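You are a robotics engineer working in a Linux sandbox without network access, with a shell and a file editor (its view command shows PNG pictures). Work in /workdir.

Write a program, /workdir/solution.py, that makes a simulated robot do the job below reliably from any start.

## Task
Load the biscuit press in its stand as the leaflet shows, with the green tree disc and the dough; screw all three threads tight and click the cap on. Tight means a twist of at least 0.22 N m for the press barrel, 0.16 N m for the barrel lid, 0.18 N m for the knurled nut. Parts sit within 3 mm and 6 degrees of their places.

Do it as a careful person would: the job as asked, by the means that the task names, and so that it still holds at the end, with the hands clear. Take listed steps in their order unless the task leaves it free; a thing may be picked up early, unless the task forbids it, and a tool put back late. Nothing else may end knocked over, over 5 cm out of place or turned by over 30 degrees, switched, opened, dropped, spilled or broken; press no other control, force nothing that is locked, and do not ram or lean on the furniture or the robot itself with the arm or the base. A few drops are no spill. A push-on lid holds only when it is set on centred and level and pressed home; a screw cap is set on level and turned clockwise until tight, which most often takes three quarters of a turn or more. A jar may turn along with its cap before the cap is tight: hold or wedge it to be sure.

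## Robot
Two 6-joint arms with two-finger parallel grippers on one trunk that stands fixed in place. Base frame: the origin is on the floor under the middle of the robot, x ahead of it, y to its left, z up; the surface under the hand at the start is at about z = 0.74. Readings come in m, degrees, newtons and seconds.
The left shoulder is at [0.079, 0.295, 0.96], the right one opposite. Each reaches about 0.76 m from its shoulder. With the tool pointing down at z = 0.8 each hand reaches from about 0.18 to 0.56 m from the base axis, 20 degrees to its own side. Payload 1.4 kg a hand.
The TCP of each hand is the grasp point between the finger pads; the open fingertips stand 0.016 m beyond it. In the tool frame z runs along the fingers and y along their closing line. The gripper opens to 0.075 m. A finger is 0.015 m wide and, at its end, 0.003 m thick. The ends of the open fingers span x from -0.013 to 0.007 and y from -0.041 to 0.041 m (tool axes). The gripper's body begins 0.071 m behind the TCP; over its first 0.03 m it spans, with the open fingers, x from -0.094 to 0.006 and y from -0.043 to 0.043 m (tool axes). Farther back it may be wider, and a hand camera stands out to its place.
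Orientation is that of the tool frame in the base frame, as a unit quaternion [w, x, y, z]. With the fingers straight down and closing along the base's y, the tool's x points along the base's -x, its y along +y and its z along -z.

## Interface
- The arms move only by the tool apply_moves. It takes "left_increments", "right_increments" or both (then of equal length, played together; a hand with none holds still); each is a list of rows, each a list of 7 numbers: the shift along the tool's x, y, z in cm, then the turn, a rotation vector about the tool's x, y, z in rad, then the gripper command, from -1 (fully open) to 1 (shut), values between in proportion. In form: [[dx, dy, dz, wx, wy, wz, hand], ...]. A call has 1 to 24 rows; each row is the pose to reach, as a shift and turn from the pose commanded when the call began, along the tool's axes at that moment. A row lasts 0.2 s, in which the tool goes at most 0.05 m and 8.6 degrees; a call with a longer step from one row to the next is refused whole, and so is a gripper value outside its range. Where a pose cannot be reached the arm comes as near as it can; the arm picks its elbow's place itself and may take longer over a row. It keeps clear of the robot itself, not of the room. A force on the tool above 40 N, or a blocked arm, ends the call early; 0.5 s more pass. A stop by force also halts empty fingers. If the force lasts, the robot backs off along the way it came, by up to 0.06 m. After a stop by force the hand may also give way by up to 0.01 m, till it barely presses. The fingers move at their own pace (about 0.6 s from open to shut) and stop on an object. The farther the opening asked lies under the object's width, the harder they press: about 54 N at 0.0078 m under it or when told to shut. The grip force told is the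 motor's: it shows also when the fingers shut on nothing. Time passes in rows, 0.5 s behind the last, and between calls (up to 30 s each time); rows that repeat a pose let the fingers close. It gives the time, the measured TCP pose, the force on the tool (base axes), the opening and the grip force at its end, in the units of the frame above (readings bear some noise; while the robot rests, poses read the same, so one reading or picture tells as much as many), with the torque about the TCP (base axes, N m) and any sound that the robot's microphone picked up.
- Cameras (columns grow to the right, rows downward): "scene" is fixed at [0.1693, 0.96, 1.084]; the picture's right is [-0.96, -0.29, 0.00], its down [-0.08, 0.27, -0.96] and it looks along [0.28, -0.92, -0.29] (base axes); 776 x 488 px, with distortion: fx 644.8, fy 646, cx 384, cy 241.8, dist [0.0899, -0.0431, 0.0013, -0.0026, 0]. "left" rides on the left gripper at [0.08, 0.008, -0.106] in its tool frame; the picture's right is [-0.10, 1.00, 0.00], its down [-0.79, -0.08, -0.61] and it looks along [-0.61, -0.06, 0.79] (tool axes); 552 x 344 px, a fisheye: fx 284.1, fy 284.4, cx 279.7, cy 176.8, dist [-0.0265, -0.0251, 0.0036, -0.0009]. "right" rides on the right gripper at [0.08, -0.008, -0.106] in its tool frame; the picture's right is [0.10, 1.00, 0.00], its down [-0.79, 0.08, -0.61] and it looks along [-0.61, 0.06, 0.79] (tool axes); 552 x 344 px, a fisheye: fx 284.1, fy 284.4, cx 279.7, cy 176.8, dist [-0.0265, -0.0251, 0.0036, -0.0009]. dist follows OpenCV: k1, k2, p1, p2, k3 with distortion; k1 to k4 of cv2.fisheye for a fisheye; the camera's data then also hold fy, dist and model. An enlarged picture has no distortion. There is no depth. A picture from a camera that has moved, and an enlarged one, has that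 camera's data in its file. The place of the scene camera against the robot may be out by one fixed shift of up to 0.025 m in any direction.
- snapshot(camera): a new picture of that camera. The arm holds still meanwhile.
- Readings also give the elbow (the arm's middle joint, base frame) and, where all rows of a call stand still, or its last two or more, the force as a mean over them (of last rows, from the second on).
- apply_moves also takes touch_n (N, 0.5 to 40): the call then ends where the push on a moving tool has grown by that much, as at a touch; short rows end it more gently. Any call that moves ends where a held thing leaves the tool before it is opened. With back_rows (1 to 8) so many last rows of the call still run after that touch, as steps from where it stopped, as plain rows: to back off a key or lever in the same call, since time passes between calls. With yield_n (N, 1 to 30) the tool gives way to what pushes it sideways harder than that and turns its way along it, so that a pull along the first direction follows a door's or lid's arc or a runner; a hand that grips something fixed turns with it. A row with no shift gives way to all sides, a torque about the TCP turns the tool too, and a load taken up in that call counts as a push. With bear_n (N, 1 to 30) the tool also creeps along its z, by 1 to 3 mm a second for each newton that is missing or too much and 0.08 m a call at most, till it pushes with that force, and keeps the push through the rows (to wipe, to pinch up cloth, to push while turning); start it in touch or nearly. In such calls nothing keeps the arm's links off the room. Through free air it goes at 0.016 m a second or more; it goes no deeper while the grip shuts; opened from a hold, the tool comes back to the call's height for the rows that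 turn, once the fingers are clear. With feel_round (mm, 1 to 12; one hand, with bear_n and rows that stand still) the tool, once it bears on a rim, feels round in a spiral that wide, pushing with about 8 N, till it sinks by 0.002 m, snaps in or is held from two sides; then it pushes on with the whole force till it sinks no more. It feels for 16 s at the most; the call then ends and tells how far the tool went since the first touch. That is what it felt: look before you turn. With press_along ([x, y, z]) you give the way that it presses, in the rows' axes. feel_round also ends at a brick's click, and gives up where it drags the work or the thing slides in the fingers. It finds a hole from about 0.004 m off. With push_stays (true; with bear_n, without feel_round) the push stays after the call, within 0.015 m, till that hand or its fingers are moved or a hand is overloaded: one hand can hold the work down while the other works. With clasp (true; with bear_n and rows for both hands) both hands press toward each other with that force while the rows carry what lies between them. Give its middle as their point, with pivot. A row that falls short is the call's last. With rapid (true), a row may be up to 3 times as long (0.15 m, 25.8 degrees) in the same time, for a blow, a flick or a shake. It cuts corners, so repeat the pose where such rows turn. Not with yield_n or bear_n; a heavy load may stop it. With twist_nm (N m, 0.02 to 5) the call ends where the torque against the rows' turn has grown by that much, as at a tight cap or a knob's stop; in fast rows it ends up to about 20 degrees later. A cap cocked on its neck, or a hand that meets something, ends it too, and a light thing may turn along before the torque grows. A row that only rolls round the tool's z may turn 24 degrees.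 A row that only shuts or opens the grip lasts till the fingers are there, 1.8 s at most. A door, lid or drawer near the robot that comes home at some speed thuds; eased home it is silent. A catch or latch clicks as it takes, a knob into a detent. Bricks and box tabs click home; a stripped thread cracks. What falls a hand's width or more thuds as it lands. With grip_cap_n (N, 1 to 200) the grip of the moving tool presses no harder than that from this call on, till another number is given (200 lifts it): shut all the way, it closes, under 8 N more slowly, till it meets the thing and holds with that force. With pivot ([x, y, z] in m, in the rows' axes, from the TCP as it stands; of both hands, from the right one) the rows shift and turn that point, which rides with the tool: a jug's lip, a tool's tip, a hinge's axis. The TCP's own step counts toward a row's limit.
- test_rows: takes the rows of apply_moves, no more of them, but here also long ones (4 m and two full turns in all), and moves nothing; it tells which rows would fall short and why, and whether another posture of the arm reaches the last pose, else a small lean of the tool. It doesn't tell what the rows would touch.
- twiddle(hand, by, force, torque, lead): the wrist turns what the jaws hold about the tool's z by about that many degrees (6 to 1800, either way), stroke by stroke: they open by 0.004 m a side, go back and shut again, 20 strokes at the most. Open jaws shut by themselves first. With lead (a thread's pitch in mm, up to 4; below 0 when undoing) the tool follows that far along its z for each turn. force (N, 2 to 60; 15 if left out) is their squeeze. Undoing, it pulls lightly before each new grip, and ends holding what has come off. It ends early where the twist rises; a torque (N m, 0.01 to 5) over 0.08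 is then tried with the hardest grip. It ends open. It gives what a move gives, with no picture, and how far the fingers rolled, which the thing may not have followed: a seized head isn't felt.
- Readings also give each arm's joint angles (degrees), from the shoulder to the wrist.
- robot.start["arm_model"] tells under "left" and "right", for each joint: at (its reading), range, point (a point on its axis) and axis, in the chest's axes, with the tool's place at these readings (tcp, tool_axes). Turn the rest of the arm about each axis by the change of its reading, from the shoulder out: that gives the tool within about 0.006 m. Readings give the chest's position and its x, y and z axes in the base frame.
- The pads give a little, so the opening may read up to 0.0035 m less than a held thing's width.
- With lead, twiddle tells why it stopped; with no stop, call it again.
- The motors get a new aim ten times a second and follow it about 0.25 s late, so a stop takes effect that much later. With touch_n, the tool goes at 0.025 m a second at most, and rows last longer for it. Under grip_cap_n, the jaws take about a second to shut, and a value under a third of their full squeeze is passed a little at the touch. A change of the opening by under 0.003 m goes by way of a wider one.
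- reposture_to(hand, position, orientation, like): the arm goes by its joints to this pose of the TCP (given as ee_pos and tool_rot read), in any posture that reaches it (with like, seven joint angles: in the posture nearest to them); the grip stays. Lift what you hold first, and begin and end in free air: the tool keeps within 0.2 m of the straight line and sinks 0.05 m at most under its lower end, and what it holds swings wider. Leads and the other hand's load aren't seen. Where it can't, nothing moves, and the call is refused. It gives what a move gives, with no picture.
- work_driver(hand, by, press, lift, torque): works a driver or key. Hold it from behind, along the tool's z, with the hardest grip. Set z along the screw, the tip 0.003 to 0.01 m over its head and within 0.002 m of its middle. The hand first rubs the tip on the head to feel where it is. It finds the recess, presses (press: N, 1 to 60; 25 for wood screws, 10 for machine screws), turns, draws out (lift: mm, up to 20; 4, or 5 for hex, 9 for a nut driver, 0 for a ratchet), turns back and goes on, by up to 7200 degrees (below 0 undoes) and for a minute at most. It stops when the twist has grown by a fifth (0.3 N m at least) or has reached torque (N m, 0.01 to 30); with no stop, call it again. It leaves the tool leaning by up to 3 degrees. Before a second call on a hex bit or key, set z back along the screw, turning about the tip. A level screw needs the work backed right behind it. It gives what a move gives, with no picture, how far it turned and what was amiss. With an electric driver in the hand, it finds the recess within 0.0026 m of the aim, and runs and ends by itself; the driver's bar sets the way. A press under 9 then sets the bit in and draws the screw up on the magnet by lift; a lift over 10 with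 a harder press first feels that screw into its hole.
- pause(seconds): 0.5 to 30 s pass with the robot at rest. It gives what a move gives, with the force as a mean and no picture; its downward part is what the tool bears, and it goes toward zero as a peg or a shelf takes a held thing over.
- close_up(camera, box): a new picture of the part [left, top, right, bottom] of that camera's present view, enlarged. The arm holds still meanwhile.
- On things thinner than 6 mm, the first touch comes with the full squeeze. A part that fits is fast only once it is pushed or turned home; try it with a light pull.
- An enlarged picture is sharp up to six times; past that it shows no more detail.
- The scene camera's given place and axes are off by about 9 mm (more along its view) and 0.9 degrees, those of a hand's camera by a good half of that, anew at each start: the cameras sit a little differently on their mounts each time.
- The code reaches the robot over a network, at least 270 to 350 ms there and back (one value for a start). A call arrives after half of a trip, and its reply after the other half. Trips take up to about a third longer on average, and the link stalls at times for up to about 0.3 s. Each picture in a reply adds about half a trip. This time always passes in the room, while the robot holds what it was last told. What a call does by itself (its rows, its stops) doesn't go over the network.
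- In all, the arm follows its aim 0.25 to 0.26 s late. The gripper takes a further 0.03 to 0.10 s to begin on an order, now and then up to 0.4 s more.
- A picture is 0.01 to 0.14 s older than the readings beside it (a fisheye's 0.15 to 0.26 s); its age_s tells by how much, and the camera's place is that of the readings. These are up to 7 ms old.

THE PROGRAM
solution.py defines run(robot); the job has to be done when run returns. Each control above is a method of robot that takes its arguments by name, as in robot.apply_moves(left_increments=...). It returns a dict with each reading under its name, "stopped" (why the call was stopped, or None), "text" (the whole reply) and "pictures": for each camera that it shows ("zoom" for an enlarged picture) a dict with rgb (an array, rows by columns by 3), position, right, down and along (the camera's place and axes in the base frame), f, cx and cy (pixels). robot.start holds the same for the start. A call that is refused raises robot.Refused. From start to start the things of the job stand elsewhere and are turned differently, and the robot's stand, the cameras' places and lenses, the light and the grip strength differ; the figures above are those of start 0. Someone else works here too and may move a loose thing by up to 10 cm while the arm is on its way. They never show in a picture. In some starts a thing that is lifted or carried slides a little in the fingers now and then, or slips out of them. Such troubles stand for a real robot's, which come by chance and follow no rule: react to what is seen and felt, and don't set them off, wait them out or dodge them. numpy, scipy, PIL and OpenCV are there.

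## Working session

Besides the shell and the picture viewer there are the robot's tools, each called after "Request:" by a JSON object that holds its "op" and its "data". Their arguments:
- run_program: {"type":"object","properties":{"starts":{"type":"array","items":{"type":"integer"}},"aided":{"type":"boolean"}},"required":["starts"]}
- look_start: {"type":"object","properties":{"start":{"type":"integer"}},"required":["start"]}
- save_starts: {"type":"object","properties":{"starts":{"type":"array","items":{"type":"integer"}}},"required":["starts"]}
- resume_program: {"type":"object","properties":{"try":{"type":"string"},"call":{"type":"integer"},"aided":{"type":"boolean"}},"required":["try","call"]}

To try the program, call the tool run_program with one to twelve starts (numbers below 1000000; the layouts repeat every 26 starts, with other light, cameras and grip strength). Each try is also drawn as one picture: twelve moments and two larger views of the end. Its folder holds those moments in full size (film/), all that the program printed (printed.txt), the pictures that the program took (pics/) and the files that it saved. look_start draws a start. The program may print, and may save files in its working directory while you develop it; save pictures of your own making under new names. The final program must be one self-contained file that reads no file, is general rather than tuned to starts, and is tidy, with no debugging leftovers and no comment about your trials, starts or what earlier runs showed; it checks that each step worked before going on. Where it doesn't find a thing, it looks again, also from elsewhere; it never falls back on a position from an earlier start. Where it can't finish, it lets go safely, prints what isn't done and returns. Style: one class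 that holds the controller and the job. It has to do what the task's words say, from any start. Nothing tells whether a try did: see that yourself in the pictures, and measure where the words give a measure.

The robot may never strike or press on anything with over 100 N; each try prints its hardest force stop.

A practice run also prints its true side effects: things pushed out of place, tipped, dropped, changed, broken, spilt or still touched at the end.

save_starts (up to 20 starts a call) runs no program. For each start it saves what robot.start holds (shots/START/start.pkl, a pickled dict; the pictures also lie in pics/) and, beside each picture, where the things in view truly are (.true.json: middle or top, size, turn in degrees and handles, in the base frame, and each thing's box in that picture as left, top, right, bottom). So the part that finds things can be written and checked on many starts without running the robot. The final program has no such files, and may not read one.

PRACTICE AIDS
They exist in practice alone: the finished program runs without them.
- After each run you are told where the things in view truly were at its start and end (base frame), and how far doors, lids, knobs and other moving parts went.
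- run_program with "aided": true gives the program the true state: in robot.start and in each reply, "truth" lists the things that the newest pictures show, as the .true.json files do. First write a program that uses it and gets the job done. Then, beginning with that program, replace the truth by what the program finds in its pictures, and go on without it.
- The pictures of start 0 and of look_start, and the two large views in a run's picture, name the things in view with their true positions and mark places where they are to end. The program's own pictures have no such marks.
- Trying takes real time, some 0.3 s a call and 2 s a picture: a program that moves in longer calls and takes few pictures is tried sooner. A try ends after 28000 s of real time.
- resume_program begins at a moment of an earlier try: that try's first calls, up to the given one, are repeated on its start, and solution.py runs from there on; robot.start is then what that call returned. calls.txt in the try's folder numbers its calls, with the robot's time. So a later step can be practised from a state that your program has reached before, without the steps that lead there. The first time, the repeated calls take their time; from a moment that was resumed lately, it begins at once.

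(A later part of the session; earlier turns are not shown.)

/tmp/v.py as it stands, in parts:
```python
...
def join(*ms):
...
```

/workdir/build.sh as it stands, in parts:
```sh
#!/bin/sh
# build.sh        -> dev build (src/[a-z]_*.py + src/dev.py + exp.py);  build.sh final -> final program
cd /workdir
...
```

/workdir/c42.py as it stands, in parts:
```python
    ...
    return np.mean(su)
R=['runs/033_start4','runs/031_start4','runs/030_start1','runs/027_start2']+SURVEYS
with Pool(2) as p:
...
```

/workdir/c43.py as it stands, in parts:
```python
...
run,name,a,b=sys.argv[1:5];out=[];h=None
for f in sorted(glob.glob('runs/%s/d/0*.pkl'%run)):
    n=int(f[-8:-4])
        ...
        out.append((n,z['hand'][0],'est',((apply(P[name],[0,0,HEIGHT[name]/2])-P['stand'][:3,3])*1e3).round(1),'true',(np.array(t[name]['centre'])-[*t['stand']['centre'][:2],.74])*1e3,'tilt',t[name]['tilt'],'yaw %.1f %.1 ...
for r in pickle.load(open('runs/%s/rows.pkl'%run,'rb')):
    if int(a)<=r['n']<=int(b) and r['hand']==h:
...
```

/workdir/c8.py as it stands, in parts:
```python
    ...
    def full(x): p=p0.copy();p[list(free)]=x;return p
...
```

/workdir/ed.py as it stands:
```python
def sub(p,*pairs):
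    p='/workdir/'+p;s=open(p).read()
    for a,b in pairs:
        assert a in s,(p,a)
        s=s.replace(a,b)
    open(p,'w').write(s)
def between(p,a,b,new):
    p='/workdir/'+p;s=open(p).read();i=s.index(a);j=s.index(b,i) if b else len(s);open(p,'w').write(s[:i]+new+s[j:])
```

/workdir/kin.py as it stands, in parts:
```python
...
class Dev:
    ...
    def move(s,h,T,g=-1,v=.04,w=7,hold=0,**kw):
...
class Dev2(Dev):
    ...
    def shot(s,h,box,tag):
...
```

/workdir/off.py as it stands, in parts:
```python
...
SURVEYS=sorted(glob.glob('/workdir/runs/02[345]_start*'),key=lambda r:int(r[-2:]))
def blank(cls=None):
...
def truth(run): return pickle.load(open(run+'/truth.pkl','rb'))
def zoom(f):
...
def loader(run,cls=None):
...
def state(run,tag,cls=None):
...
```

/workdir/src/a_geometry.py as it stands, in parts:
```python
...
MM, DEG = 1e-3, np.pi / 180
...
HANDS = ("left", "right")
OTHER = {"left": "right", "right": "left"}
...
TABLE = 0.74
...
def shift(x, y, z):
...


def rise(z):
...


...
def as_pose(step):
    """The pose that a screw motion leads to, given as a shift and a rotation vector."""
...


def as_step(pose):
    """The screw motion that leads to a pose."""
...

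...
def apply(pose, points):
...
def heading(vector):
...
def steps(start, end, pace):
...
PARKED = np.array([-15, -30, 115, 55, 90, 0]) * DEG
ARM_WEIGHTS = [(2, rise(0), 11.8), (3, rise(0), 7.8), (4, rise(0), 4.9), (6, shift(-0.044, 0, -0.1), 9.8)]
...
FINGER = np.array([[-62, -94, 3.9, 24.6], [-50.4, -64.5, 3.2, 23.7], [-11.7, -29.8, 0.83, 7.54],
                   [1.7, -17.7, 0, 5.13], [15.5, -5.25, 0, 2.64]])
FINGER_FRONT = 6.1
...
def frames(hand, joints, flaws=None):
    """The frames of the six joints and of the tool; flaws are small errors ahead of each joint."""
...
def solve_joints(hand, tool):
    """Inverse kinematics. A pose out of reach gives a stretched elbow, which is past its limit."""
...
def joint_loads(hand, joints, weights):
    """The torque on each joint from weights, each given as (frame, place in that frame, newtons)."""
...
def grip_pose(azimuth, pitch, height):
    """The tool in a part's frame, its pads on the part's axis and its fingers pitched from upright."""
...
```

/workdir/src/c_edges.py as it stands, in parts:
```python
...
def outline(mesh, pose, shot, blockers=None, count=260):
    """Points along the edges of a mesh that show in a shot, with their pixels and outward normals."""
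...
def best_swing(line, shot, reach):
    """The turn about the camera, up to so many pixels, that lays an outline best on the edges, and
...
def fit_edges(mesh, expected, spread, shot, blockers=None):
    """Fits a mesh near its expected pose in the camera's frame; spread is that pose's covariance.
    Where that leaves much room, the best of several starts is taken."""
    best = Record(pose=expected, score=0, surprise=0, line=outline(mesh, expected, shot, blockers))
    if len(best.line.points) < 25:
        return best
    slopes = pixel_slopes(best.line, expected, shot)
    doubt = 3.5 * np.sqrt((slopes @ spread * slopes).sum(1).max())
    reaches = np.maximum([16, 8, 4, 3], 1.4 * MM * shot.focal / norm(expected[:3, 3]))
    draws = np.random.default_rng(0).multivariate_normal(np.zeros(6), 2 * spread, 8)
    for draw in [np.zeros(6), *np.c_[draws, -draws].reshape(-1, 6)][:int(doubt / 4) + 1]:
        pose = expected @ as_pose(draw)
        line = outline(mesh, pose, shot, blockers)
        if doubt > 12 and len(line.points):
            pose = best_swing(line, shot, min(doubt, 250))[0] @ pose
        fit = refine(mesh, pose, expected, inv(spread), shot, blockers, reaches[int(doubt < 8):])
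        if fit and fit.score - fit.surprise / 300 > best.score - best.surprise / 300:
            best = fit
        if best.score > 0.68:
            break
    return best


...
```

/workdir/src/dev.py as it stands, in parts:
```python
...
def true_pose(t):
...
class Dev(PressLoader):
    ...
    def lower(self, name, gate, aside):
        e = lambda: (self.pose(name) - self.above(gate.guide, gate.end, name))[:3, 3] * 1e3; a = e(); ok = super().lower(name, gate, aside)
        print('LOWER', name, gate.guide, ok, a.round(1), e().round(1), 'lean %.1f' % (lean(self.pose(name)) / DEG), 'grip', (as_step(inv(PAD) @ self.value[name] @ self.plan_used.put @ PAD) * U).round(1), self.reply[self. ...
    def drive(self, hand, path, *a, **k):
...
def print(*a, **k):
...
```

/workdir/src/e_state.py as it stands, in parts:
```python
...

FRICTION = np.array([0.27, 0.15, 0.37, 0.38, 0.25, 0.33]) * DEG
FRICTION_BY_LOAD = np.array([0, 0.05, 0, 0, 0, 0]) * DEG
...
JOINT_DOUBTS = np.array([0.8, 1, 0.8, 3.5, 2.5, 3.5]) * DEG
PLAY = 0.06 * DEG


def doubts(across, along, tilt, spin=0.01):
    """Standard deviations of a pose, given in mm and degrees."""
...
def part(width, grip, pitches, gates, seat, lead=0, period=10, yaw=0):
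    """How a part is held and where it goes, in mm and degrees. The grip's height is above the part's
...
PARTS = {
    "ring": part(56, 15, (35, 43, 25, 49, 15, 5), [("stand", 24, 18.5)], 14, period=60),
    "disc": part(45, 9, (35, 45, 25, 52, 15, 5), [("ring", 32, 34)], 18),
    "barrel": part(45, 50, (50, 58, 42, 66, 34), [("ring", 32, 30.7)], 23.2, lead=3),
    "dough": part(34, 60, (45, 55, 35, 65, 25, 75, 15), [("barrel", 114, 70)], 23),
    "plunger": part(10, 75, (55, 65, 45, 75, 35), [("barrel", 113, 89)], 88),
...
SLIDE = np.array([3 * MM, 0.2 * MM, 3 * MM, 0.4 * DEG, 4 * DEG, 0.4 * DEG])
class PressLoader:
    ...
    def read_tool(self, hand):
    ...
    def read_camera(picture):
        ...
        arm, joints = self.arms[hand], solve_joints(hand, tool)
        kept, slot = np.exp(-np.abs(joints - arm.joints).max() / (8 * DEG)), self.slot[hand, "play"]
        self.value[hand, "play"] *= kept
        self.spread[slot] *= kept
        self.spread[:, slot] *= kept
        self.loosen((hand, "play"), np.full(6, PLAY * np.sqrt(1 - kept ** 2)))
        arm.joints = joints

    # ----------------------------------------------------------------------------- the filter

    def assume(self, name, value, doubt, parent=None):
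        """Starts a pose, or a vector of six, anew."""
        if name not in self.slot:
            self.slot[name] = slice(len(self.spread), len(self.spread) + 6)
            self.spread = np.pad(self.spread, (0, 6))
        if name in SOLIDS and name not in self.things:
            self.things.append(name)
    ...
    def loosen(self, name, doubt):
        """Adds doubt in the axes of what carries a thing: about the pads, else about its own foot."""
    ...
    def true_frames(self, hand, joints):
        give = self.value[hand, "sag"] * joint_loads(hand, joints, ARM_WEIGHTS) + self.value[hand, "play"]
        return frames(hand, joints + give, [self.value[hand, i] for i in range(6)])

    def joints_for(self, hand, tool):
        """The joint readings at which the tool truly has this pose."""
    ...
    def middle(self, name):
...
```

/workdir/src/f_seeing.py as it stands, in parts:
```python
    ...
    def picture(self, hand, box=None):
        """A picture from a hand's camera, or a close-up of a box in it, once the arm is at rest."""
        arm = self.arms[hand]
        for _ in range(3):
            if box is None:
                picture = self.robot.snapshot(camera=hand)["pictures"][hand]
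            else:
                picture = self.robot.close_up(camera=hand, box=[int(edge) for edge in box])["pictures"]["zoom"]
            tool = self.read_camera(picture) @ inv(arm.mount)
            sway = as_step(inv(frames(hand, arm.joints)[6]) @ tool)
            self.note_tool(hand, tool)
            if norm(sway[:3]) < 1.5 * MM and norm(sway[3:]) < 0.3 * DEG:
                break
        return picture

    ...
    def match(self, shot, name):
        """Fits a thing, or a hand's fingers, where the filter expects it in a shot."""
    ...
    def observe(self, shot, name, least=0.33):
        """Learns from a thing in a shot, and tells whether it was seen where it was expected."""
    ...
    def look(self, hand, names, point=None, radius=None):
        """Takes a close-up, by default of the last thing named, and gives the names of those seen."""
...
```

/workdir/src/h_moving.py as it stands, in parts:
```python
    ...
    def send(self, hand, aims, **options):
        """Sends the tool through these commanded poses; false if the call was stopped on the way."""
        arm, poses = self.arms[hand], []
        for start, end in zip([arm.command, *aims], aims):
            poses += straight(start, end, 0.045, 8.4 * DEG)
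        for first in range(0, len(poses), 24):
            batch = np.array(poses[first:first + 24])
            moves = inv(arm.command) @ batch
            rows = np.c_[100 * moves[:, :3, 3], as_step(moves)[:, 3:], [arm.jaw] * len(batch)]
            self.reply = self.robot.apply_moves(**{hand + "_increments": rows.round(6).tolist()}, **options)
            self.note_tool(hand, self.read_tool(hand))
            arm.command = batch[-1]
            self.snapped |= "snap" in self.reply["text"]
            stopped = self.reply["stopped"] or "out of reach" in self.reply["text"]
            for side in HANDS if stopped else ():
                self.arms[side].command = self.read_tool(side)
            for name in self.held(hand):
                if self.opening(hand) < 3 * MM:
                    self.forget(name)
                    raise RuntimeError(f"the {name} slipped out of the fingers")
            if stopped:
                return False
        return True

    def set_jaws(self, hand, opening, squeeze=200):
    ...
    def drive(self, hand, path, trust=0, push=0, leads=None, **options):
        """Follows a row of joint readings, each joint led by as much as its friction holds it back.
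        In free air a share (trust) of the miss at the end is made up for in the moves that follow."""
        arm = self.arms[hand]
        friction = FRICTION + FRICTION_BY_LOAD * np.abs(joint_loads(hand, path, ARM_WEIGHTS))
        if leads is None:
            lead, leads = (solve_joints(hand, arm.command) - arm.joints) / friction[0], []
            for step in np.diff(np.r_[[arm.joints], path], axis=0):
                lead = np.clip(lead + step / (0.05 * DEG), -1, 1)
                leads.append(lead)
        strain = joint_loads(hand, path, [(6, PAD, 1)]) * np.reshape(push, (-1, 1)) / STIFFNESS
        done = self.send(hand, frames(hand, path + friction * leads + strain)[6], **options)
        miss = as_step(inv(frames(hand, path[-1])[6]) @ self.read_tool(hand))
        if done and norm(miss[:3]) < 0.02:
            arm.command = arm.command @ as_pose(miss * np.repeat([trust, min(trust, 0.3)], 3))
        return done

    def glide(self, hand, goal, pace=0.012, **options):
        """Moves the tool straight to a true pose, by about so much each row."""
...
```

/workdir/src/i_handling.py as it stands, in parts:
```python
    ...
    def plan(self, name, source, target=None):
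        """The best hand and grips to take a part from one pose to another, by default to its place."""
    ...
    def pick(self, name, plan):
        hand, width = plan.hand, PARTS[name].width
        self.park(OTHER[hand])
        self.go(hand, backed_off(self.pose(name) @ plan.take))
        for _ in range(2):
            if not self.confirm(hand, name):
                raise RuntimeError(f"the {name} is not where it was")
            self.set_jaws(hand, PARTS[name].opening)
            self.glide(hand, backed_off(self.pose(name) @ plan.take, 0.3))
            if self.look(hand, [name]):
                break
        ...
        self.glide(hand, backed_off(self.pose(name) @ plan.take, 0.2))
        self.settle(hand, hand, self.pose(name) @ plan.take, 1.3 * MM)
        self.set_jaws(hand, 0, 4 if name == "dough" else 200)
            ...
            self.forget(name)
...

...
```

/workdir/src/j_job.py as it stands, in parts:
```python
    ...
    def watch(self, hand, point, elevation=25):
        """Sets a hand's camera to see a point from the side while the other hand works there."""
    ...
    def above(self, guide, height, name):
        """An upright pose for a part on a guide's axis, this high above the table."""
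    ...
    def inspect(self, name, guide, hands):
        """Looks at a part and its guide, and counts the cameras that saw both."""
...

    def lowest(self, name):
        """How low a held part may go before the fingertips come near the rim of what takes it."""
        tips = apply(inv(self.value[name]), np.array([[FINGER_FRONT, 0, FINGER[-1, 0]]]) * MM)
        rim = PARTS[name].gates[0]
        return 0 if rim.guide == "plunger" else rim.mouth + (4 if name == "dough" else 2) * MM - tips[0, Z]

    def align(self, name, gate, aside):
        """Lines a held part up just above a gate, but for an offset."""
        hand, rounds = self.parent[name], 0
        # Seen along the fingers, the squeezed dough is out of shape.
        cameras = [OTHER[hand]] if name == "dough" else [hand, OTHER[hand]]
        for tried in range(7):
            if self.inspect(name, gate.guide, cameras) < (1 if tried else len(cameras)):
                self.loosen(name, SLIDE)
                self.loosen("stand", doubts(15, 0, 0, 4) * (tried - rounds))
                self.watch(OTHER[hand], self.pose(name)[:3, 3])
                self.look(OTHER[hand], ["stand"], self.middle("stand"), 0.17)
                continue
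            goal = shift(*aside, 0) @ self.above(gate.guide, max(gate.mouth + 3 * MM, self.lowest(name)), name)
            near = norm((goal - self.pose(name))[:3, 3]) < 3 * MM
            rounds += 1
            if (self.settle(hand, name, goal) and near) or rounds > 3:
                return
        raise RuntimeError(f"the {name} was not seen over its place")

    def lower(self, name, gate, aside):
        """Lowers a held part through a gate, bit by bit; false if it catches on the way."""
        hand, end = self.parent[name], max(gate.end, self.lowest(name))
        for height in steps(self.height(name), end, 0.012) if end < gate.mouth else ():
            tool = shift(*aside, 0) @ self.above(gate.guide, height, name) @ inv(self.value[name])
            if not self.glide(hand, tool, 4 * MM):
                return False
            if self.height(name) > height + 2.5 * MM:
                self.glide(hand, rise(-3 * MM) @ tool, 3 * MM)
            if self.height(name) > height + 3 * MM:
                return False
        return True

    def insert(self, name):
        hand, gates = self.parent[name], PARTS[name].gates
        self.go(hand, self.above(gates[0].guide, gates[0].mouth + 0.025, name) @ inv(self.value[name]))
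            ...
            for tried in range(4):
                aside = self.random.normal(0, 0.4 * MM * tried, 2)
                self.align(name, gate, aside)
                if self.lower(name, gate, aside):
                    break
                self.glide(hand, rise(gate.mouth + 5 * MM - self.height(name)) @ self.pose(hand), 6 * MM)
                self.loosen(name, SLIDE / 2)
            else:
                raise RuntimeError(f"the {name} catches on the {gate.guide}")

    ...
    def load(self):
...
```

View /workdir/v/a.png

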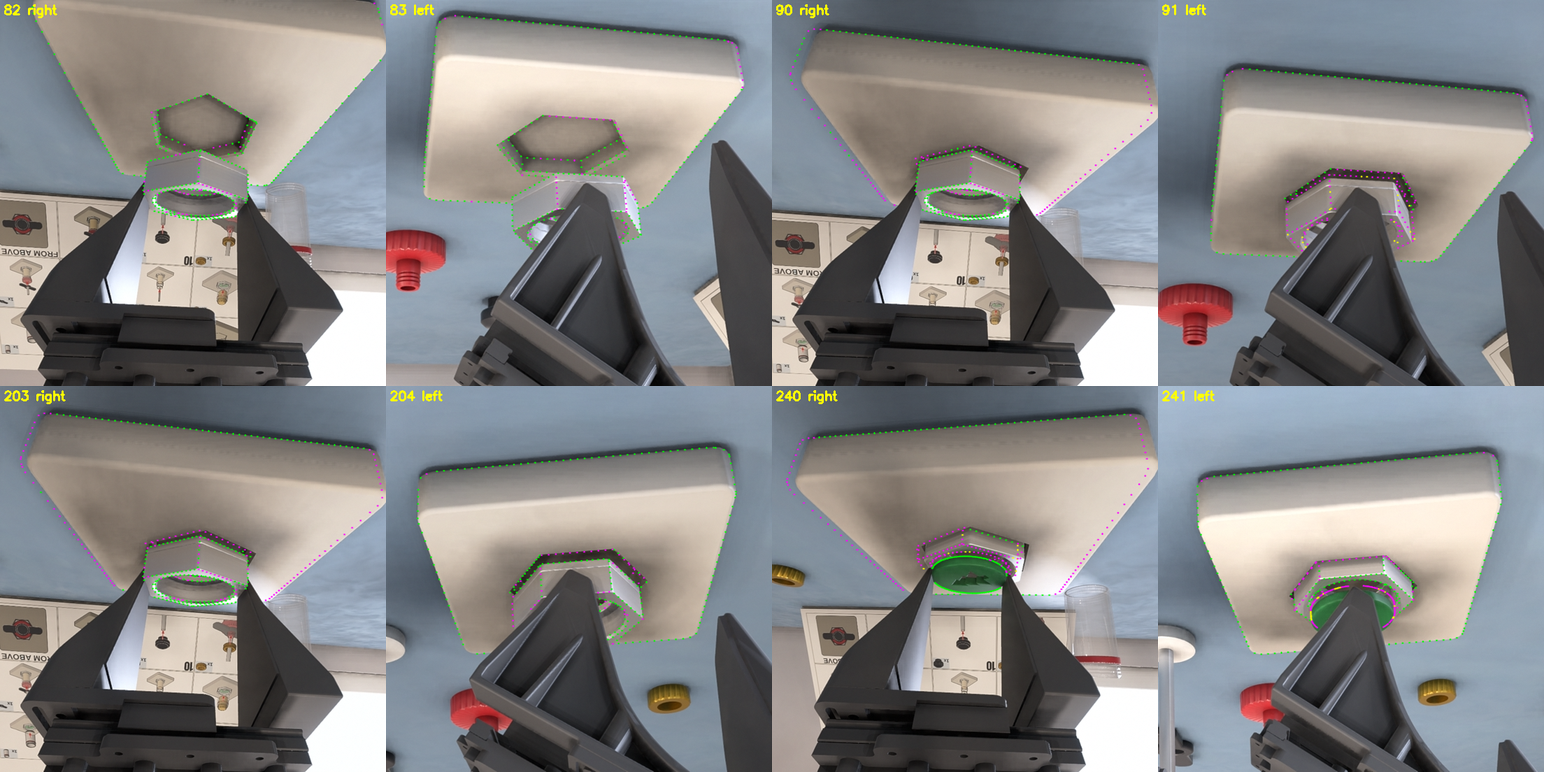

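```bash
cd /workdir && export OMP_NUM_THREADS=1 OPENBLAS_NUM_THREADS=1; cat > c44.py <<'EOF'
from off import *
from multiprocessing import Pool
class R(PressLoader):
    def note_tool(self,hand,tool):
        self.arms[hand].joints=solve_joints(hand,tool)
def replay(a):
    run,upto=a
    d=blank(R);out=[]
    m=state(run,'ring')
    rows=pickle.load(open('runs/%s/rows.pkl'%run,'rb'))
    for h in HANDS: d.arms[h].mount=d.value[h,'camera']=m.arms[h].mount
    for rep in range(2):
     for f in sorted(glob.glob('runs/%s/d/0*.pkl'%run)):
        n=int(f[-8:-4])
        if n>upto: break
        z=zoom(f);h=z.hand
        d.reply=[r for r in rows if r['n']<n][-1]['reply']
        mine=[r for r in rows if r['n']<n and r['hand']==h]
        d.assume((h,'play'),np.zeros(6),np.array([.25,.1,.1,.1,.25,.25])*DEG)
        for name in z.fits:
            if name not in (*HANDS,'stand'): continue
            for k in HANDS: d.note_tool(k,d.read_tool(k))
            if name not in HANDS and name not in d.things:
                d.assume(name,true_pose(z.truth[name]),doubts(.5,.3,.1,.4))
            fit=d.match(z,name);ok=d.observe(z,name,.4)
            if rep and name=='stand':
                s=np.zeros(6)
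                for r in mine: s=np.clip(s+(r['q']-r['q0'])/DEG/.15,-1,1)
                out.append('%s %3d %.2f play %s dir %s last %s load %s'%(h[0],n,fit.score,(d.value[h,'play']/DEG).round(2),s.round(1)[[0,4,5]],((mine[-1]['q']-mine[-1]['q0'])/DEG).round(1)[[0,4,5]],joint_loads(h,d.arms[h].joints,ARM_WEIGHTS)[3:5].round(2)))
    return run+'\n'+'\n'.join(sorted(out))
with Pool(2) as p: print('\n'.join(p.map(replay,[('033_start4',145),('030_start1',128)])))
EOF
python3 c44.py
```

```text
033_start4
l  12 0.72 play [-0.04 -0.   -0.    0.01 -0.03  0.05] dir [ 1.   0.5 -0.1] last [ 0.  -0.1  0.1] load [ 0.6  -0.01]
l  14 0.76 play [ 0.13 -0.02 -0.02 -0.01 -0.1  -0.01] dir [-1.  1.  1.] last [-1.2  2.9  0.5] load [ 0.67 -0.04]
l  16 0.82 play [-0.05  0.01 -0.   -0.    0.06 -0.04] dir [1. 1. 1.] last [ 4.4  8.9 69.7] load [ 0.75 -0.13]
l  18 0.80 play [-0.09  0.02  0.   -0.01 -0.03  0.07] dir [ 1.  1. -1.] last [  3.3   1.5 -90.6] load [ 0.34 -0.16]
l  20 0.77 play [ 0.06  0.01 -0.01 -0.03  0.02 -0.04] dir [-1. -1. -1.] last [-16.  -19.9 -53.9] load [0.76 0.06]
l  83 0.66 play [-0.    0.03  0.03  0.02  0.02 -0.03] dir [1. 1. 1.] last [47.4  5.4  3.6] load [ 0.97 -0.05]
l  88 0.61 play [-0.02 -0.01 -0.01 -0.    0.05 -0.01] dir [1. 1. 1.] last [47.4  5.4  3.6] load [ 0.97 -0.05]
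l  91 0.62 play [-0.    0.01 -0.   -0.01 -0.01  0.01] dir [1. 1. 1.] last [47.4  5.4  3.6] load [ 0.97 -0.05]
l  97 0.62 play [ 0.03  0.    0.    0.   -0.02  0.01] dir [1. 1. 1.] last [47.4  5.4  3.6] load [ 0.97 -0.05]
l  99 0.46 play [ 0.08 -0.01 -0.03 -0.01  0.03  0.04] dir [-1. -1. -1.] last [-32.1 -34.7 -52.3] load [0.82 0.28]
l 101 0.45 play [ 0.08 -0.01 -0.05 -0.02  0.02  0.05] dir [-1. -1. -1.] last [-32.1 -34.7 -52.3] load [0.82 0.28]
l 107 0.44 play [ 0.09 -0.   -0.04 -0.01  0.05  0.06] dir [-1. -1. -1.] last [-32.1 -34.7 -52.3] load [0.82 0.28]
l 109 0.57 play [-0.08 -0.    0.03  0.01  0.04 -0.01] dir [1. 1. 1.] last [18.8 20.7 27.8] load [0.92 0.08]
l 111 0.52 play [-0.1  -0.04 -0.01 -0.02  0.   -0.03] dir [1. 1. 1.] last [18.8 20.7 27.8] load [0.92 0.08]
l 118 0.53 play [-0.08 -0.01  0.02  0.    0.03 -0.03] dir [1. 1. 1.] last [18.8 20.7 27.8] load [0.92 0.08]
l 121 0.54 play [-0.08  0.02  0.04  0.01  0.08 -0.04] dir [1. 1. 1.] last [18.8 20.7 27.8] load [0.93 0.08]
l 129 0.55 play [ 0.   -0.    0.04  0.04 -0.09 -0.02] dir [-1. -1. -1.] last [-11.1 -10.8 -23.4] load [0.73 0.19]
l 133 0.57 play [ 0.01 -0.    0.04  0.03 -0.06 -0.02] dir [-1. -1. -1.] last [-11.1 -10.8 -23.4] load [0.73 0.19]
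l 138 0.54 play [-0.04 -0.02  0.02  0.01 -0.06 -0.05] dir [-1. -1. -1.] last [-11.1 -10.8 -23.4] load [0.73 0.19]
l 143 0.56 play [-0.02 -0.    0.03  0.02 -0.03 -0.02] dir [-1. -1. -1.] last [-11.1 -10.8 -23.4] load [0.73 0.2 ]
r  48 0.78 play [-0.03  0.    0.    0.    0.    0.02] dir [ 1. -1. -1.] last [ 8.  -0.4 -0.9] load [ 0.6 -0. ]
r  51 0.82 play [ 0.12 -0.02 -0.01 -0.   -0.04 -0.01] dir [-1. -1. -1.] last [ -7.7 -10.1 -70.5] load [0.57 0.11]
r  53 0.81 play [ 0.12  0.01  0.   -0.01 -0.01 -0.07] dir [-1. -1.  1.] last [-2.4 -3.4 93.5] load [0.51 0.14]
r  55 0.80 play [-0.01  0.    0.01  0.01 -0.01  0.03] dir [1. 1. 1.] last [14.1 22.  52. ] load [ 0.59 -0.09]
r  82 0.67 play [ 0.18 -0.01 -0.    0.   -0.05  0.01] dir [-1.  1.  1.] last [-3.9 29.1 72.4] load [0.93 0.05]
r  87 0.57 play [-0.12 -0.02 -0.    0.01 -0.02  0.04] dir [1.  0.9 1. ] last [ 0.1 -0.   0.4] load [0.91 0.05]
r  90 0.58 play [-0.1  -0.03 -0.01  0.    0.03  0.01] dir [1.  0.8 0.1] last [ 0.  -0.  -0.1] load [0.91 0.05]
r  96 0.60 play [-0.04  0.03 -0.01 -0.01 -0.01  0.04] dir [ 0.6  1.  -0.3] last [-0.  0. -0.] load [0.92 0.05]
r 100 0.61 play [-0.05  0.03  0.01 -0.    0.04  0.  ] dir [ 0.6  1.  -0.3] last [-0.  0. -0.] load [0.92 0.05]
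r 106 0.56 play [ 0.    0.03  0.03  0.02  0.   -0.04] dir [0.2 0.7 0.9] last [-0.1 -0.   0.2] load [0.92 0.05]
r 110 0.61 play [-0.01  0.02  0.02  0.01  0.01  0.02] dir [0.2 0.7 0.9] last [-0.1 -0.   0.2] load [0.92 0.05]
r 117 0.59 play [-0.03  0.03  0.02  0.    0.05 -0.04] dir [-0.6  0.2 -0. ] last [-0. -0.  0.] load [0.91 0.05]
r 120 0.59 play [-0.09 -0.03 -0.01 -0.    0.01 -0.05] dir [1. 1. 1.] last [0.4 0.4 0.6] load [0.92 0.05]
r 128 0.68 play [ 0.18  0.03  0.   -0.02 -0.02  0.02] dir [-1.  -0.5  0.6] last [-0.3 -0.   0. ] load [0.91 0.05]
r 132 0.58 play [-0.09 -0.02 -0.02 -0.01  0.01 -0.04] dir [1.  0.7 1. ] last [0.3 0.2 0.3] load [0.92 0.05]
r 137 0.62 play [-0.07 -0.04 -0.02 -0.    0.04  0.01] dir [-0.3 -0.7 -1. ] last [-0.2 -0.3 -0.1] load [0.93 0.05]
r 142 0.61 play [-0.08 -0.02 -0.02 -0.   -0.04  0.01] dir [0.3 1.  1. ] last [0.1 0.4 0.4] load [0.92 0.05]
030_start1
l   9 0.73 play [ 0.01 -0.01 -0.01 -0.   -0.03  0.02] dir [ 1.   1.  -0.5] last [0.1 0.2 0.1] load [ 0.6  -0.01]
l  11 0.76 play [-0.05  0.01  0.02  0.01  0.07  0.01] dir [ 1. -1.  1.] last [ 6.9 -0.7  3.9] load [ 0.58 -0.  ]
l  13 0.75 play [ 0.01 -0.   -0.   -0.   -0.03  0.02] dir [1. 1. 1.] last [ 7.3  9.1 71.6] load [ 0.63 -0.1 ]
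l  15 0.71 play [ 0.   -0.   -0.01 -0.02  0.    0.05] dir [ 1.  1. -1.] last [  1.6   0.8 -93.6] load [ 0.23 -0.11]
l  17 0.80 play [ 0.07 -0.   -0.   -0.   -0.04 -0.05] dir [-1. -1. -1.] last [-20.4 -21.6 -58.5] load [0.64 0.12]
l  78 0.70 play [-0.11  0.03  0.02  0.01  0.06 -0.04] dir [1. 1. 1.] last [26.3 21.8 32.4] load [1.14 0.11]
l  83 0.60 play [-0.03 -0.02  0.01  0.01  0.01 -0.  ] dir [-0.6 -1.  -1. ] last [-0.2 -0.  -0.5] load [1.16 0.11]
l  89 0.61 play [ 0.11  0.   -0.    0.   -0.03  0.03] dir [-1. -1. -1.] last [-0. -0. -0.] load [1.15 0.12]
l 108 0.56 play [-0.13  0.   -0.01 -0.    0.02 -0.  ] dir [ 1. -1. -1.] last [ 34.3 -26.8 -42.4] load [1.01 0.04]
l 112 0.58 play [-0.11  0.   -0.01 -0.01  0.02 -0.01] dir [ 1. -1. -1.] last [ 34.3 -26.8 -42.4] load [1.01 0.04]
l 115 0.61 play [ 0.15 -0.01 -0.01 -0.   -0.    0.02] dir [-1.  -1.   0.8] last [-0.3 -0.5  0.3] load [1.01 0.04]
l 120 0.60 play [ 0.05 -0.01  0.    0.   -0.   -0.  ] dir [-1.  -1.   0.7] last [-0.2 -0.   0.2] load [1.01 0.04]
l 126 0.58 play [ 0.11  0.   -0.01 -0.01 -0.04 -0.05] dir [-1.  -1.  -0.6] last [-0.  -0.   0.1] load [1.01 0.04]
r  46 0.67 play [ 0.16 -0.02 -0.02 -0.   -0.1  -0.04] dir [ 1. -1. -1.] last [13.6 -0.8 -1.3] load [0.6 0. ]
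r  48 0.75 play [0.07 0.02 0.   0.01 0.03 0.04] dir [-1. -1. -1.] last [-16.3 -22.4 -74.6] load [0.8  0.22]
r  50 0.72 play [-0.1  -0.01 -0.01 -0.01  0.05 -0.  ] dir [1. 1. 1.] last [ 6.2 10.7 97. ] load [0.23 0.13]
r  52 0.79 play [ 0.08  0.02  0.01  0.   -0.07 -0.03] dir [1. 1. 1.] last [21.9 31.8 55.7] load [ 0.8 -0.2]
r  79 0.58 play [ 0.03 -0.01  0.    0.    0.02 -0.03] dir [ 1. -1.  1.] last [61.8 -1.1  3.7] load [1.15 0.01]
r  84 0.58 play [ 0.02 -0.   -0.   -0.   -0.01  0.  ] dir [ 1. -1.  1.] last [61.8 -1.1  3.7] load [1.15 0.  ]
r  90 0.52 play [ 0.03  0.    0.01  0.01 -0.03 -0.  ] dir [ 1. -1.  1.] last [61.8 -1.1  3.7] load [1.15 0.  ]
r 109 0.52 play [-0.19 -0.02 -0.   -0.    0.    0.05] dir [ 1. -1. -1.] last [ 45.3 -15.9 -23.1] load [0.77 0.15]
r 111 0.44 play [-0.08  0.01  0.02  0.01  0.06  0.  ] dir [ 1.  -0.1  1. ] last [0.1 0.1 0.6] load [0.76 0.15]
r 113 0.52 play [-0.06  0.01  0.01 -0.    0.05 -0.  ] dir [ 1.  -0.1  1. ] last [0.1 0.1 0.6] load [0.76 0.15]
r 116 0.58 play [-0.08  0.   -0.   -0.01  0.03  0.03] dir [ 1.  -0.1  1. ] last [0.1 0.1 0.6] load [0.76 0.15]
r 121 0.58 play [-0.07  0.01  0.01 -0.    0.05 -0.01] dir [ 1.  -0.1  1. ] last [0.1 0.1 0.6] load [0.76 0.15]
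r 127 0.54 play [-0.05 -0.01 -0.01 -0.01  0.03 -0.03] dir [ 1.  -0.1  1. ] last [0.1 0.1 0.6] load [0.76 0.15]
```

```bash
cd /workdir && export OMP_NUM_THREADS=1 OPENBLAS_NUM_THREADS=1; cat > c45.py <<'EOF'
from off import *
from multiprocessing import Pool
class R(PressLoader):
    # extra states: dir (6), loadsign (6)
    def true_frames(self,h,q):
        if (h,'dir') in self.value: q=q+self.value[h,'dir']*self.dirs[h]+self.value[h,'sign']*self.sg(h,q)
        return super().true_frames(h,q)
    def sg(self,h,q): return np.clip(joint_loads(h,q,ARM_WEIGHTS+[(6,shift(.089,0,-.118),.5)])/np.array([1,.3,.3,.05,.05,.01]),-1,1)
    def locate(self,n):
        p,s=super().locate(n)
        if n in HANDS and (n,'dir') in self.value:
            sc=s[:,self.slot[n,'play']];s[:,self.slot[n,'dir']]=sc*self.dirs[n];s[:,self.slot[n,'sign']]=sc*self.sg(n,self.arms[n].joints)
        return p,s
def replay(run):
    d=blank(R);su=[];d.dirs={}
    m=(loader(run) if run[-11:-8] in('023','024','025') else state(run.split('/')[-1],'ring'))
    rows=pickle.load(open('%s/rows.pkl'%run,'rb'))
    for h in HANDS:
        d.arms[h].mount=d.value[h,'camera']=m.arms[h].mount; d.arms[h].joints=PARKED
        for k in 'dir','sign': d.assume((h,k),np.zeros(6),np.full(6,.2*DEG))
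    for f in sorted(glob.glob('%s/d/0*.pkl'%run)):
        n=int(f[-8:-4])
        if n>90: break
        z=zoom(f);h=z.hand
        d.reply=[r for r in rows if r['n']<n][-1]['reply']
        for k in HANDS:
            s=np.zeros(6)
            for r in rows:
                if r['hand']==k and r['n']<n: s=np.clip(s+(r['q']-r['q0'])/DEG/.15,-1,1)
            d.dirs[k]=s;d.note_tool(k,d.read_tool(k))
        for name in z.fits:
            if name not in HANDS and (z.parent.get(name) is not None or name not in z.truth or name not in z.poses or name in('dough','star','heart','disc')): continue
            if name not in HANDS and name not in d.things:
                p=true_pose(z.truth[name]);p[2,3]=TABLE
                d.assume(name,p,doubts(.5,.3,.1,.4 if name=='stand' else 3))
            fit=d.match(z,name);ok=d.observe(z,name,.5)
            if ok: su.append(fit.surprise)
    return [np.r_[np.mean(su),d.value[h,'dir']/DEG,d.value[h,'sign']/DEG,np.sqrt(np.diag(d.spread)[d.slot[h,'dir']])/DEG,np.sqrt(np.diag(d.spread)[d.slot[h,'sign']])/DEG] for h in HANDS]
RR=['runs/033_start4','runs/031_start4','runs/030_start1','runs/027_start2']+SURVEYS
with Pool(2) as p: o=np.array(p.map(replay,RR))
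print(o[:,:,1].T);o=o.reshape(-1,25);print(o[:,0].mean(),'\n',o.mean(0)[1:].reshape(4,6),'\n',o.std(0)[1:13].reshape(2,6))
EOF
python3 c45.py
```

```text
[[-0.13 -0.15 -0.11 -0.1  -0.03  0.01 -0.02 -0.09 -0.1  -0.03 -0.09 -0.14 -0.1  -0.1  -0.11 -0.03 -0.12 -0.12 -0.08 -0.06 -0.12 -0.08 -0.1  -0.03 -0.06 -0.1  -0.12 -0.09 -0.05  0.08]
 [-0.15 -0.15 -0.04 -0.09 -0.14 -0.17 -0.   -0.15 -0.12 -0.06 -0.06 -0.06 -0.05 -0.09 -0.15 -0.15 -0.04 -0.04 -0.11 -0.18 -0.13 -0.11 -0.09 -0.12 -0.07 -0.02 -0.15 -0.13 -0.1  -0.11]]
1.4547171990017727 
 [[-0.09 -0.01  0.01 -0.   -0.03 -0.02]
 [ 0.   -0.02  0.01  0.01  0.08  0.  ]
 [ 0.08  0.1   0.09  0.08  0.09  0.13]
 [ 0.2   0.19  0.19  0.19  0.12  0.15]] 
 [[0.05 0.04 0.03 0.05 0.06 0.04]
 [0.   0.02 0.02 0.03 0.06 0.03]]
```

```bash
cd /workdir && export OMP_NUM_THREADS=1 OPENBLAS_NUM_THREADS=1; python3 - <<'EOF'
from ed import *
sub('src/e_state.py',('FRICTION = np.array([0.27,','FRICTION = np.array([0.4,'),('PLAY = 0.06 * DEG\n','PLAY, BACKLASH = 0.06 * DEG, 0.135 * DEG\n'),
('        self.note_tool(hand, tool)\n','        self.note_joints(hand)\n'),
('''        give = self.value[hand, "sag"] * joint_loads(hand, joints, ARM_WEIGHTS) + self.value[hand, "play"]
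''','''        loads = joint_loads(hand, joints, ARM_WEIGHTS)
        give = self.value[hand, "sag"] * loads + self.value[hand, "play"]
        give[..., 4] += BACKLASH * np.tanh(loads[..., 4] / 0.05)
'''))
between('src/e_state.py','    def note_tool','    # ----------------------------------------------------------------------------- the filter','''    def note_joints(self, hand):
        """Takes in a reading of the tool. The arm trails its first motor by that joint's backlash,
        and what is known of the joints' play fades as they move."""
        arm, joints = self.arms[hand], solve_joints(hand, self.read_tool(hand))
        joints[0] += np.clip(arm.joints[0] - joints[0], -BACKLASH, BACKLASH)
        kept, slot = np.exp(-np.abs(joints - arm.joints).max() / (8 * DEG)), self.slot[hand, "play"]
        self.value[hand, "play"] *= kept
        self.spread[slot] *= kept
        self.spread[:, slot] *= kept
        self.loosen((hand, "play"), np.full(6, PLAY * np.sqrt(1 - kept ** 2)))
        arm.joints = joints

    def take_in(self, reply):
        self.reply = reply
        self.snapped |= "snap" in reply["text"]
        for hand in HANDS:
            self.note_joints(hand)

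''')
sub('src/f_seeing.py',('''            tool = self.read_camera(picture) @ inv(arm.mount)
            sway = as_step(inv(frames(hand, arm.joints)[6]) @ tool)
            self.note_tool(hand, tool)
            if norm(sway[:3]) < 1.5 * MM and norm(sway[3:]) < 0.3 * DEG:
                break
''','''            sway = as_step(inv(self.read_tool(hand) @ self.arms[hand].mount) @ self.read_camera(picture))
            if norm(sway[:3]) < 3 * MM and norm(sway[3:]) < 0.55 * DEG:
                break
            self.take_in(self.robot.pause(seconds=0.5))
'''),('''        arm = self.arms[hand]
        for _ in range(3):''','''        for _ in range(2):'''))
sub('src/h_moving.py',('''            self.reply = self.robot.apply_moves(**{hand + "_increments": rows.round(6).tolist()}, **options)
            self.note_tool(hand, self.read_tool(hand))
''','''            self.take_in(self.robot.apply_moves(**{hand + "_increments": rows.round(6).tolist()}, **options))
            self.loosen((hand, "play"), PLAY * np.array([1.2, 0.3, 0.3, 0.3, 1, 1]))
'''),('''            self.snapped |= "snap" in self.reply["text"]
''',''),
('''        miss = as_step(inv(frames(hand, path[-1])[6]) @ self.read_tool(hand))
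''','''        if done and len(path) > 8:
            # The backlash lies on the side from which the last rows came.
            arm.joints[0] = solve_joints(hand, self.read_tool(hand))[0] + path[-8, 0] - path[-1, 0]
            self.note_joints(hand)
        miss = as_step(inv(frames(hand, path[-1])[6]) @ frames(hand, arm.joints)[6])
'''))
EOF
sed -n 1,75p src/h_moving.py
```

```text
    # --------------------------------------------------------------------------------- moving

    def send(self, hand, aims, **options):
        """Sends the tool through these commanded poses; false if the call was stopped on the way."""
        arm, poses = self.arms[hand], []
        for start, end in zip([arm.command, *aims], aims):
            poses += straight(start, end, 0.045, 8.4 * DEG)
        for first in range(0, len(poses), 24):
            batch = np.array(poses[first:first + 24])
            moves = inv(arm.command) @ batch
            rows = np.c_[100 * moves[:, :3, 3], as_step(moves)[:, 3:], [arm.jaw] * len(batch)]
            self.take_in(self.robot.apply_moves(**{hand + "_increments": rows.round(6).tolist()}, **options))
            self.loosen((hand, "play"), PLAY * np.array([1.2, 0.3, 0.3, 0.3, 1, 1]))
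            arm.command = batch[-1]
            stopped = self.reply["stopped"] or "out of reach" in self.reply["text"]
            for side in HANDS if stopped else ():
                self.arms[side].command = self.read_tool(side)
            for name in self.held(hand):
                if self.opening(hand) < 3 * MM:
                    self.forget(name)
                    raise RuntimeError(f"the {name} slipped out of the fingers")
            if stopped:
                return False
        return True

    def set_jaws(self, hand, opening, squeeze=200):
        self.arms[hand].jaw = float(np.clip(1 - 2 * opening / FULL_OPENING, -1, 1))
        self.send(hand, [self.arms[hand].command], grip_cap_n=squeeze)

    def drive(self, hand, path, trust=0, push=0, leads=None, **options):
        """Follows a row of joint readings, each joint led by as much as its friction holds it back.
        In free air a share (trust) of the miss at the end is made up for in the moves that follow."""
        arm = self.arms[hand]
        friction = FRICTION + FRICTION_BY_LOAD * np.abs(joint_loads(hand, path, ARM_WEIGHTS))
        if leads is None:
            lead, leads = (solve_joints(hand, arm.command) - arm.joints) / friction[0], []
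            for step in np.diff(np.r_[[arm.joints], path], axis=0):
                lead = np.clip(lead + step / (0.05 * DEG), -1, 1)
                leads.append(lead)
        strain = joint_loads(hand, path, [(6, PAD, 1)]) * np.reshape(push, (-1, 1)) / STIFFNESS
        done = self.send(hand, frames(hand, path + friction * leads + strain)[6], **options)
        if done and len(path) > 8:
            # The backlash lies on the side from which the last rows came.
            arm.joints[0] = solve_joints(hand, self.read_tool(hand))[0] + path[-8, 0] - path[-1, 0]
            self.note_joints(hand)
        miss = as_step(inv(frames(hand, path[-1])[6]) @ frames(hand, arm.joints)[6])
        if done and norm(miss[:3]) < 0.02:
            arm.command = arm.command @ as_pose(miss * np.repeat([trust, min(trust, 0.3)], 3))
        return done

    def glide(self, hand, goal, pace=0.012, **options):
        """Moves the tool straight to a true pose, by about so much each row."""
        poses = np.array(straight(self.pose(hand), goal, pace, 5 * pace))
        return self.drive(hand, self.joints_for(hand, poses), **options)

    def settle(self, hand, name, goal, within=1.2 * MM):
        """Lowers the free tool until it, or the thing that it holds, rests at a true pose. As every
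        joint comes from the same side each time, its friction always acts alike and is made up for."""
        tool = goal @ inv(self.pose(name)) @ self.pose(hand)
        high, low = self.joints_for(hand, rise(np.array([6 * MM, 0])) @ tool)
        shares = np.array([0.5, 1, 1, 0.85, 0.65, 0.45, 0.28, 0.14, 0.05, 0])[:, None]
        path = low + shares * np.copysign(np.maximum(np.abs(high - low), 0.2 * DEG), high - low)
        for trust in (0.9, 0.6, 0.5, None):
            there = norm((goal - self.pose(name))[:3, 3] * [1, 1, 0.6]) < within
            if there or not trust:
                return there
            self.drive(hand, path, trust, leads=(2 * shares - 1) * np.sign(high - low))

    def held(self, hand):
        return [name for name in self.things if self.parent[name] == hand]

    def solids(self, ignore=()):
        known = [name for name in self.things if name not in ignore]
        return [(self.pose(name), solid) for name in known for solid in SOLIDS[name]] + ROBOT_BODY
```

```bash
cd /workdir && export OMP_NUM_THREADS=1 OPENBLAS_NUM_THREADS=1; python3 - <<'EOF'
from ed import *
between('src/h_moving.py','        if done and len(path) > 8:','        miss = as_step','''        if done and np.ptp(path[-8:, 0]) > BACKLASH:
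            arm.joints[0] = solve_joints(hand, self.read_tool(hand))[0] - BACKLASH * leads[-1][0]
''')
between('src/h_moving.py','    def settle','    def held','''    def off(self, name, goal):
        """How far a thing is from a pose; its height counts for less."""
        return norm((goal - self.pose(name))[:3, 3] * [1, 1, 0.55])

    def settle(self, hand, name, goal):
        """Lowers the free tool until it, or the thing that it holds, rests at a true pose. As every
        joint comes from the same side each time, its friction always acts alike and is made up for."""
        tool = goal @ inv(self.pose(name)) @ self.pose(hand)
        high, low = self.joints_for(hand, rise(np.array([6 * MM, 0])) @ tool)
        shares = np.array([0.5, 1, 1, 0.85, 0.65, 0.45, 0.28, 0.14, 0.05, 0])[:, None]
        path = low + shares * np.copysign(np.maximum(np.abs(high - low), 0.2 * DEG), high - low)
        for trust in (0.9, 0.6, 0.5, 0.5):
            if self.off(name, goal) < 1.1 * MM:
                return
            path[0] = (self.arms[hand].joints + path[1]) / 2
            self.drive(hand, path, trust, leads=(2 * shares - 1) * np.sign(high - low))

''')
sub('src/i_handling.py',('self.pose(name) @ plan.take, 1.3 * MM)','self.pose(name) @ plan.take)'))
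between('src/j_job.py','    def lowest','    def insert','''    def lowest(self, name):
        """How low a held part may go before the fingertips come near the rim of what takes it."""
        tips = apply(inv(self.value[name]), np.array([[FINGER_FRONT, 0, FINGER[-1, 0]]]) * MM)
        rim = PARTS[name].gates[0]
        return 0 if rim.guide == "plunger" else rim.mouth + {"dough": 4, "disc": 0}.get(name, 2) * MM - tips[0, Z]

    def align(self, name, gate, aside):
        """Lines a held part up just above a gate, but for an offset."""
        hand, rounds = self.parent[name], 0
        # Seen along the fingers, the squeezed dough is out of shape.
        cameras = [OTHER[hand]] if name == "dough" else [hand, OTHER[hand]]
        for tried in range(8):
            if self.inspect(name, gate.guide, cameras) < (1 if tried else len(cameras)):
                self.loosen(name, SLIDE)
                self.loosen("stand", doubts(15, 0, 0, 4) * (tried - rounds))
                self.watch(OTHER[hand], self.pose(name)[:3, 3])
                self.look(OTHER[hand], ["stand"], self.middle("stand"), 0.17)
                continue
            goal = shift(*aside, 0) @ self.above(gate.guide, max(gate.mouth + 3 * MM, self.lowest(name)), name)
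            if self.off(name, goal) < (1 + 0.2 * rounds) * MM or rounds > 3:
                return
            self.settle(hand, name, goal)
            rounds += 1
        raise RuntimeError(f"the {name} was not seen over its place")

    def lower(self, name, gate):
        """Lowers a held part through a gate, bit by bit; false if it catches on the way."""
        hand, end = self.parent[name], max(gate.end, self.lowest(name))
        hold = inv(self.above(gate.guide, self.height(name), name)) @ self.pose(hand)
        for height in steps(self.height(name), end, 0.012):
            tool = self.above(gate.guide, height, name) @ hold
            if not self.glide(hand, tool, 4 * MM):
                return False
            if self.height(name) > height + 2.5 * MM:
                self.glide(hand, rise(-3 * MM) @ tool, 3 * MM)
            if self.height(name) > height + 3 * MM:
                return False
        return True

''')
sub('src/j_job.py',('''                aside = self.random.normal(0, 0.4 * MM * tried, 2)
                self.align(name, gate, aside)
                if self.lower(name, gate, aside):
''','''                self.align(name, gate, self.random.normal(0, 0.4 * MM * tried, 2))
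                if self.lower(name, gate):
'''),('''                self.loosen(name, SLIDE / 2)
''','''                self.loosen(name, SLIDE / 2)
                self.loosen((hand, "play"), np.full(6, BACKLASH))
'''),('rise(gate.mouth + 5 * MM - self.height(name))','rise(gate.mouth + 9 * MM - self.height(name))'))
sub('src/e_state.py',('part(45, 9, (35, 45, 25, 52, 15, 5), [("ring", 32, 34)], 18)','part(45, 9.5, (35, 45, 25, 52, 15, 5), [("ring", 32, 30)], 18)'))
between('src/c_edges.py','    reaches = np.maximum','        fit = refine','''    scale = MM * shot.focal / norm(expected[:3, 3])
    reaches = np.maximum([16, 8, 4, 3], 1.4 * scale)
    draws = np.random.default_rng(0).multivariate_normal(np.zeros(6), 2 * spread, 8)
    for tried, draw in enumerate(np.r_[np.zeros((2, 6)), np.c_[draws, -draws].reshape(-1, 6)][:int(doubt / 4) + 2]):
        pose = expected @ as_pose(draw)
        line = outline(mesh, pose, shot, blockers) if draw.any() else best.line
        if tried and len(line.points):
            pose = best_swing(line, shot, np.clip(doubt, 3.5 * scale, 250))[0] @ pose
''')
sub('src/c_edges.py',('line = outline(mesh, pose, shot, blockers) if draw.any() else best.line','line = outline(mesh, pose, shot, blockers)'))
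sub('src/dev.py',('def lower(self, name, gate, aside):','def lower(self, name, gate):'),('super().lower(name, gate, aside)','super().lower(name, gate)'),
("        print('LOWER', name, gate.guide, ok, a.round(1),","        t = self.robot.truth; tr = (np.array(t[name]['centre']) - t['stand']['centre'])[:2] * 1e3 if name in t else ''\n        print('LOWER', name, gate.guide, ok, a.round(1), 'true', tr,"))
EOF
grep -n "note_tool" src/*.py c4*.py; cat > e3.py <<'EOF'
RESUME=('033_start4','disc_held')
def experiment(d):
    rows=pickle.load(open('/workdir/runs/033_start4/rows.pkl','rb'))
    d.robot.n=245; d.take_in(d.robot.start)
    for h in HANDS: d.arms[h].command=frames(h,[r for r in rows if r['hand']==h and r['n']<=245][-1]['aims'][-1])[6]; d.arms[h].jaw=-1.
    d.assume('disc',rise(.018),doubts(1,1,1),'stand')
    def tr():
        d.robot.snapshot(camera='scene'); print(d.robot.truth['disc'],d.robot.truth['ring'])
    h='right'; d.set_jaws(h,0); az=heading(d.pose(h)[:,Z])
    g=shift(*d.pose('stand')[:3,3])@grip_pose(az,25*DEG,.05)
    d.glide(h,rise(.02)@g); d.settle(h,h,g); d.look(h,['stand','ring']); d.settle(h,h,g); d.look('left',['stand','ring','disc']); tr()
    d.verbose=True
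    for dx,dy in ((0,0),(11,-11),(-11,11)):
        g=shift(dx*MM,dy*MM,0)@shift(*d.pose('stand')[:3,3])@grip_pose(az,25*DEG,.05)
        d.glide(h,g,4*MM)
        for p in (2,7):
            d.glide(h,rise(-.02)@g,4*MM,push=p); tr()
        d.glide(h,g,4*MM); d.look('left',['stand','ring','disc']); tr()
EOF
./build.sh e3.py; grep -n -E "^24[3-7]" runs/033_start4/calls.txt | cut -c1-150
```

```text
c40.py:11:            d.note_tool(h,z.tool);d.arms[OTHER[h]].joints=PARKED
c42.py:16:            d.note_tool(h,d.read_tool(h) if mode else z.tool);d.note_tool(OTHER[h],d.read_tool(OTHER[h]))
c44.py:4:    def note_tool(self,hand,tool):
c44.py:22:            for k in HANDS: d.note_tool(k,d.read_tool(k))
c45.py:30:            d.dirs[k]=s;d.note_tool(k,d.read_tool(k))
243:243 388.2 s apply_moves
244:244 390.3 s apply_moves
245:245 391.6 s apply_moves
246:246 391.9 s close_up
247:247 392.6 s close_up
```

Request:
{"op": "resume_program", "data": {"try": "033_start4", "call": 245, "aided": true}}

```text
start 4: the program ran to its end; ended at 431 s after 31 calls; force stops 0; side effects: none; picture: runs/034_start4/film.png
truly, at the start (base frame, m): filling stand middle [0.499, 0.074, 0.752], turned 48.0 degrees; disc ring middle [0.251, -0.029, 0.749], turned 4.0 degrees; tree disc middle [0.281, 0.238, 0.76], turned -32.0 degrees; chilled dough roll middle [0.272, 0.086, 0.772], turned -119.0 degrees; press plunger middle [0.473, -0.075, 0.807], turned 147.0 degrees; finger bar middle [0.596, -0.271, 0.744], turned 131.0 degrees; press barrel middle [0.502, 0.24, 0.785], turned -72.0 degrees; barrel lid middle [0.595, -0.111, 0.757], turned -161.0 degrees; knurled nut middle [0.693, -0.012, 0.746], turned -111.0 degrees; push cap middle [0.755, -0.137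, 0.753], turned -9.0 degrees; heart disc middle [0.347, 0.196, 0.76], turned -32.0 degrees; disc rest middle [0.281, 0.238, 0.749], turned -32.0 degrees; star disc middle [0.216, 0.28, 0.76], turned -32.0 degrees; dough coaster middle [0.159, 0.194, 0.743], turned -45.0 degrees
truly, at the end (base frame, m): filling stand middle [0.499, 0.074, 0.752], turned 48.0 degrees; disc ring middle [0.499, 0.075, 0.763], turned -72.0 degrees; tree disc middle [0.501, 0.073, 0.764], turned -103.0 degrees; chilled dough roll middle [0.272, 0.086, 0.772], turned -119.0 degrees; press plunger middle [0.473, -0.075, 0.807], turned 147.0 degrees; finger bar middle [0.596, -0.271, 0.744], turned 131.0 degrees; press barrel middle [0.502, 0.24, 0.785], turned -72.0 degrees; barrel lid middle [0.595, -0.111, 0.757], turned -161.0 degrees; knurled nut middle [0.693, -0.012, 0.746], turned -111.0 degrees; push cap middle [0.755, -0.137, 0.753], turned -9.0 degrees; heart disc middle [0.347, 0.196, 0.76], turned -32.0 degrees; disc rest middle [0.281, 0.238, 0.749], turned -32.0 degrees; star disc middle [0.216, 0.28, 0.76], turned -32.0 degrees; dough coaster middle [0.159, 0.194, 0.743], turned -45.0 degrees; biscuit press leaflet middle [0.762, 0.231, 0.873], turned -42.0 degrees
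calls 276 pics 5 real 37 in calls 36
```

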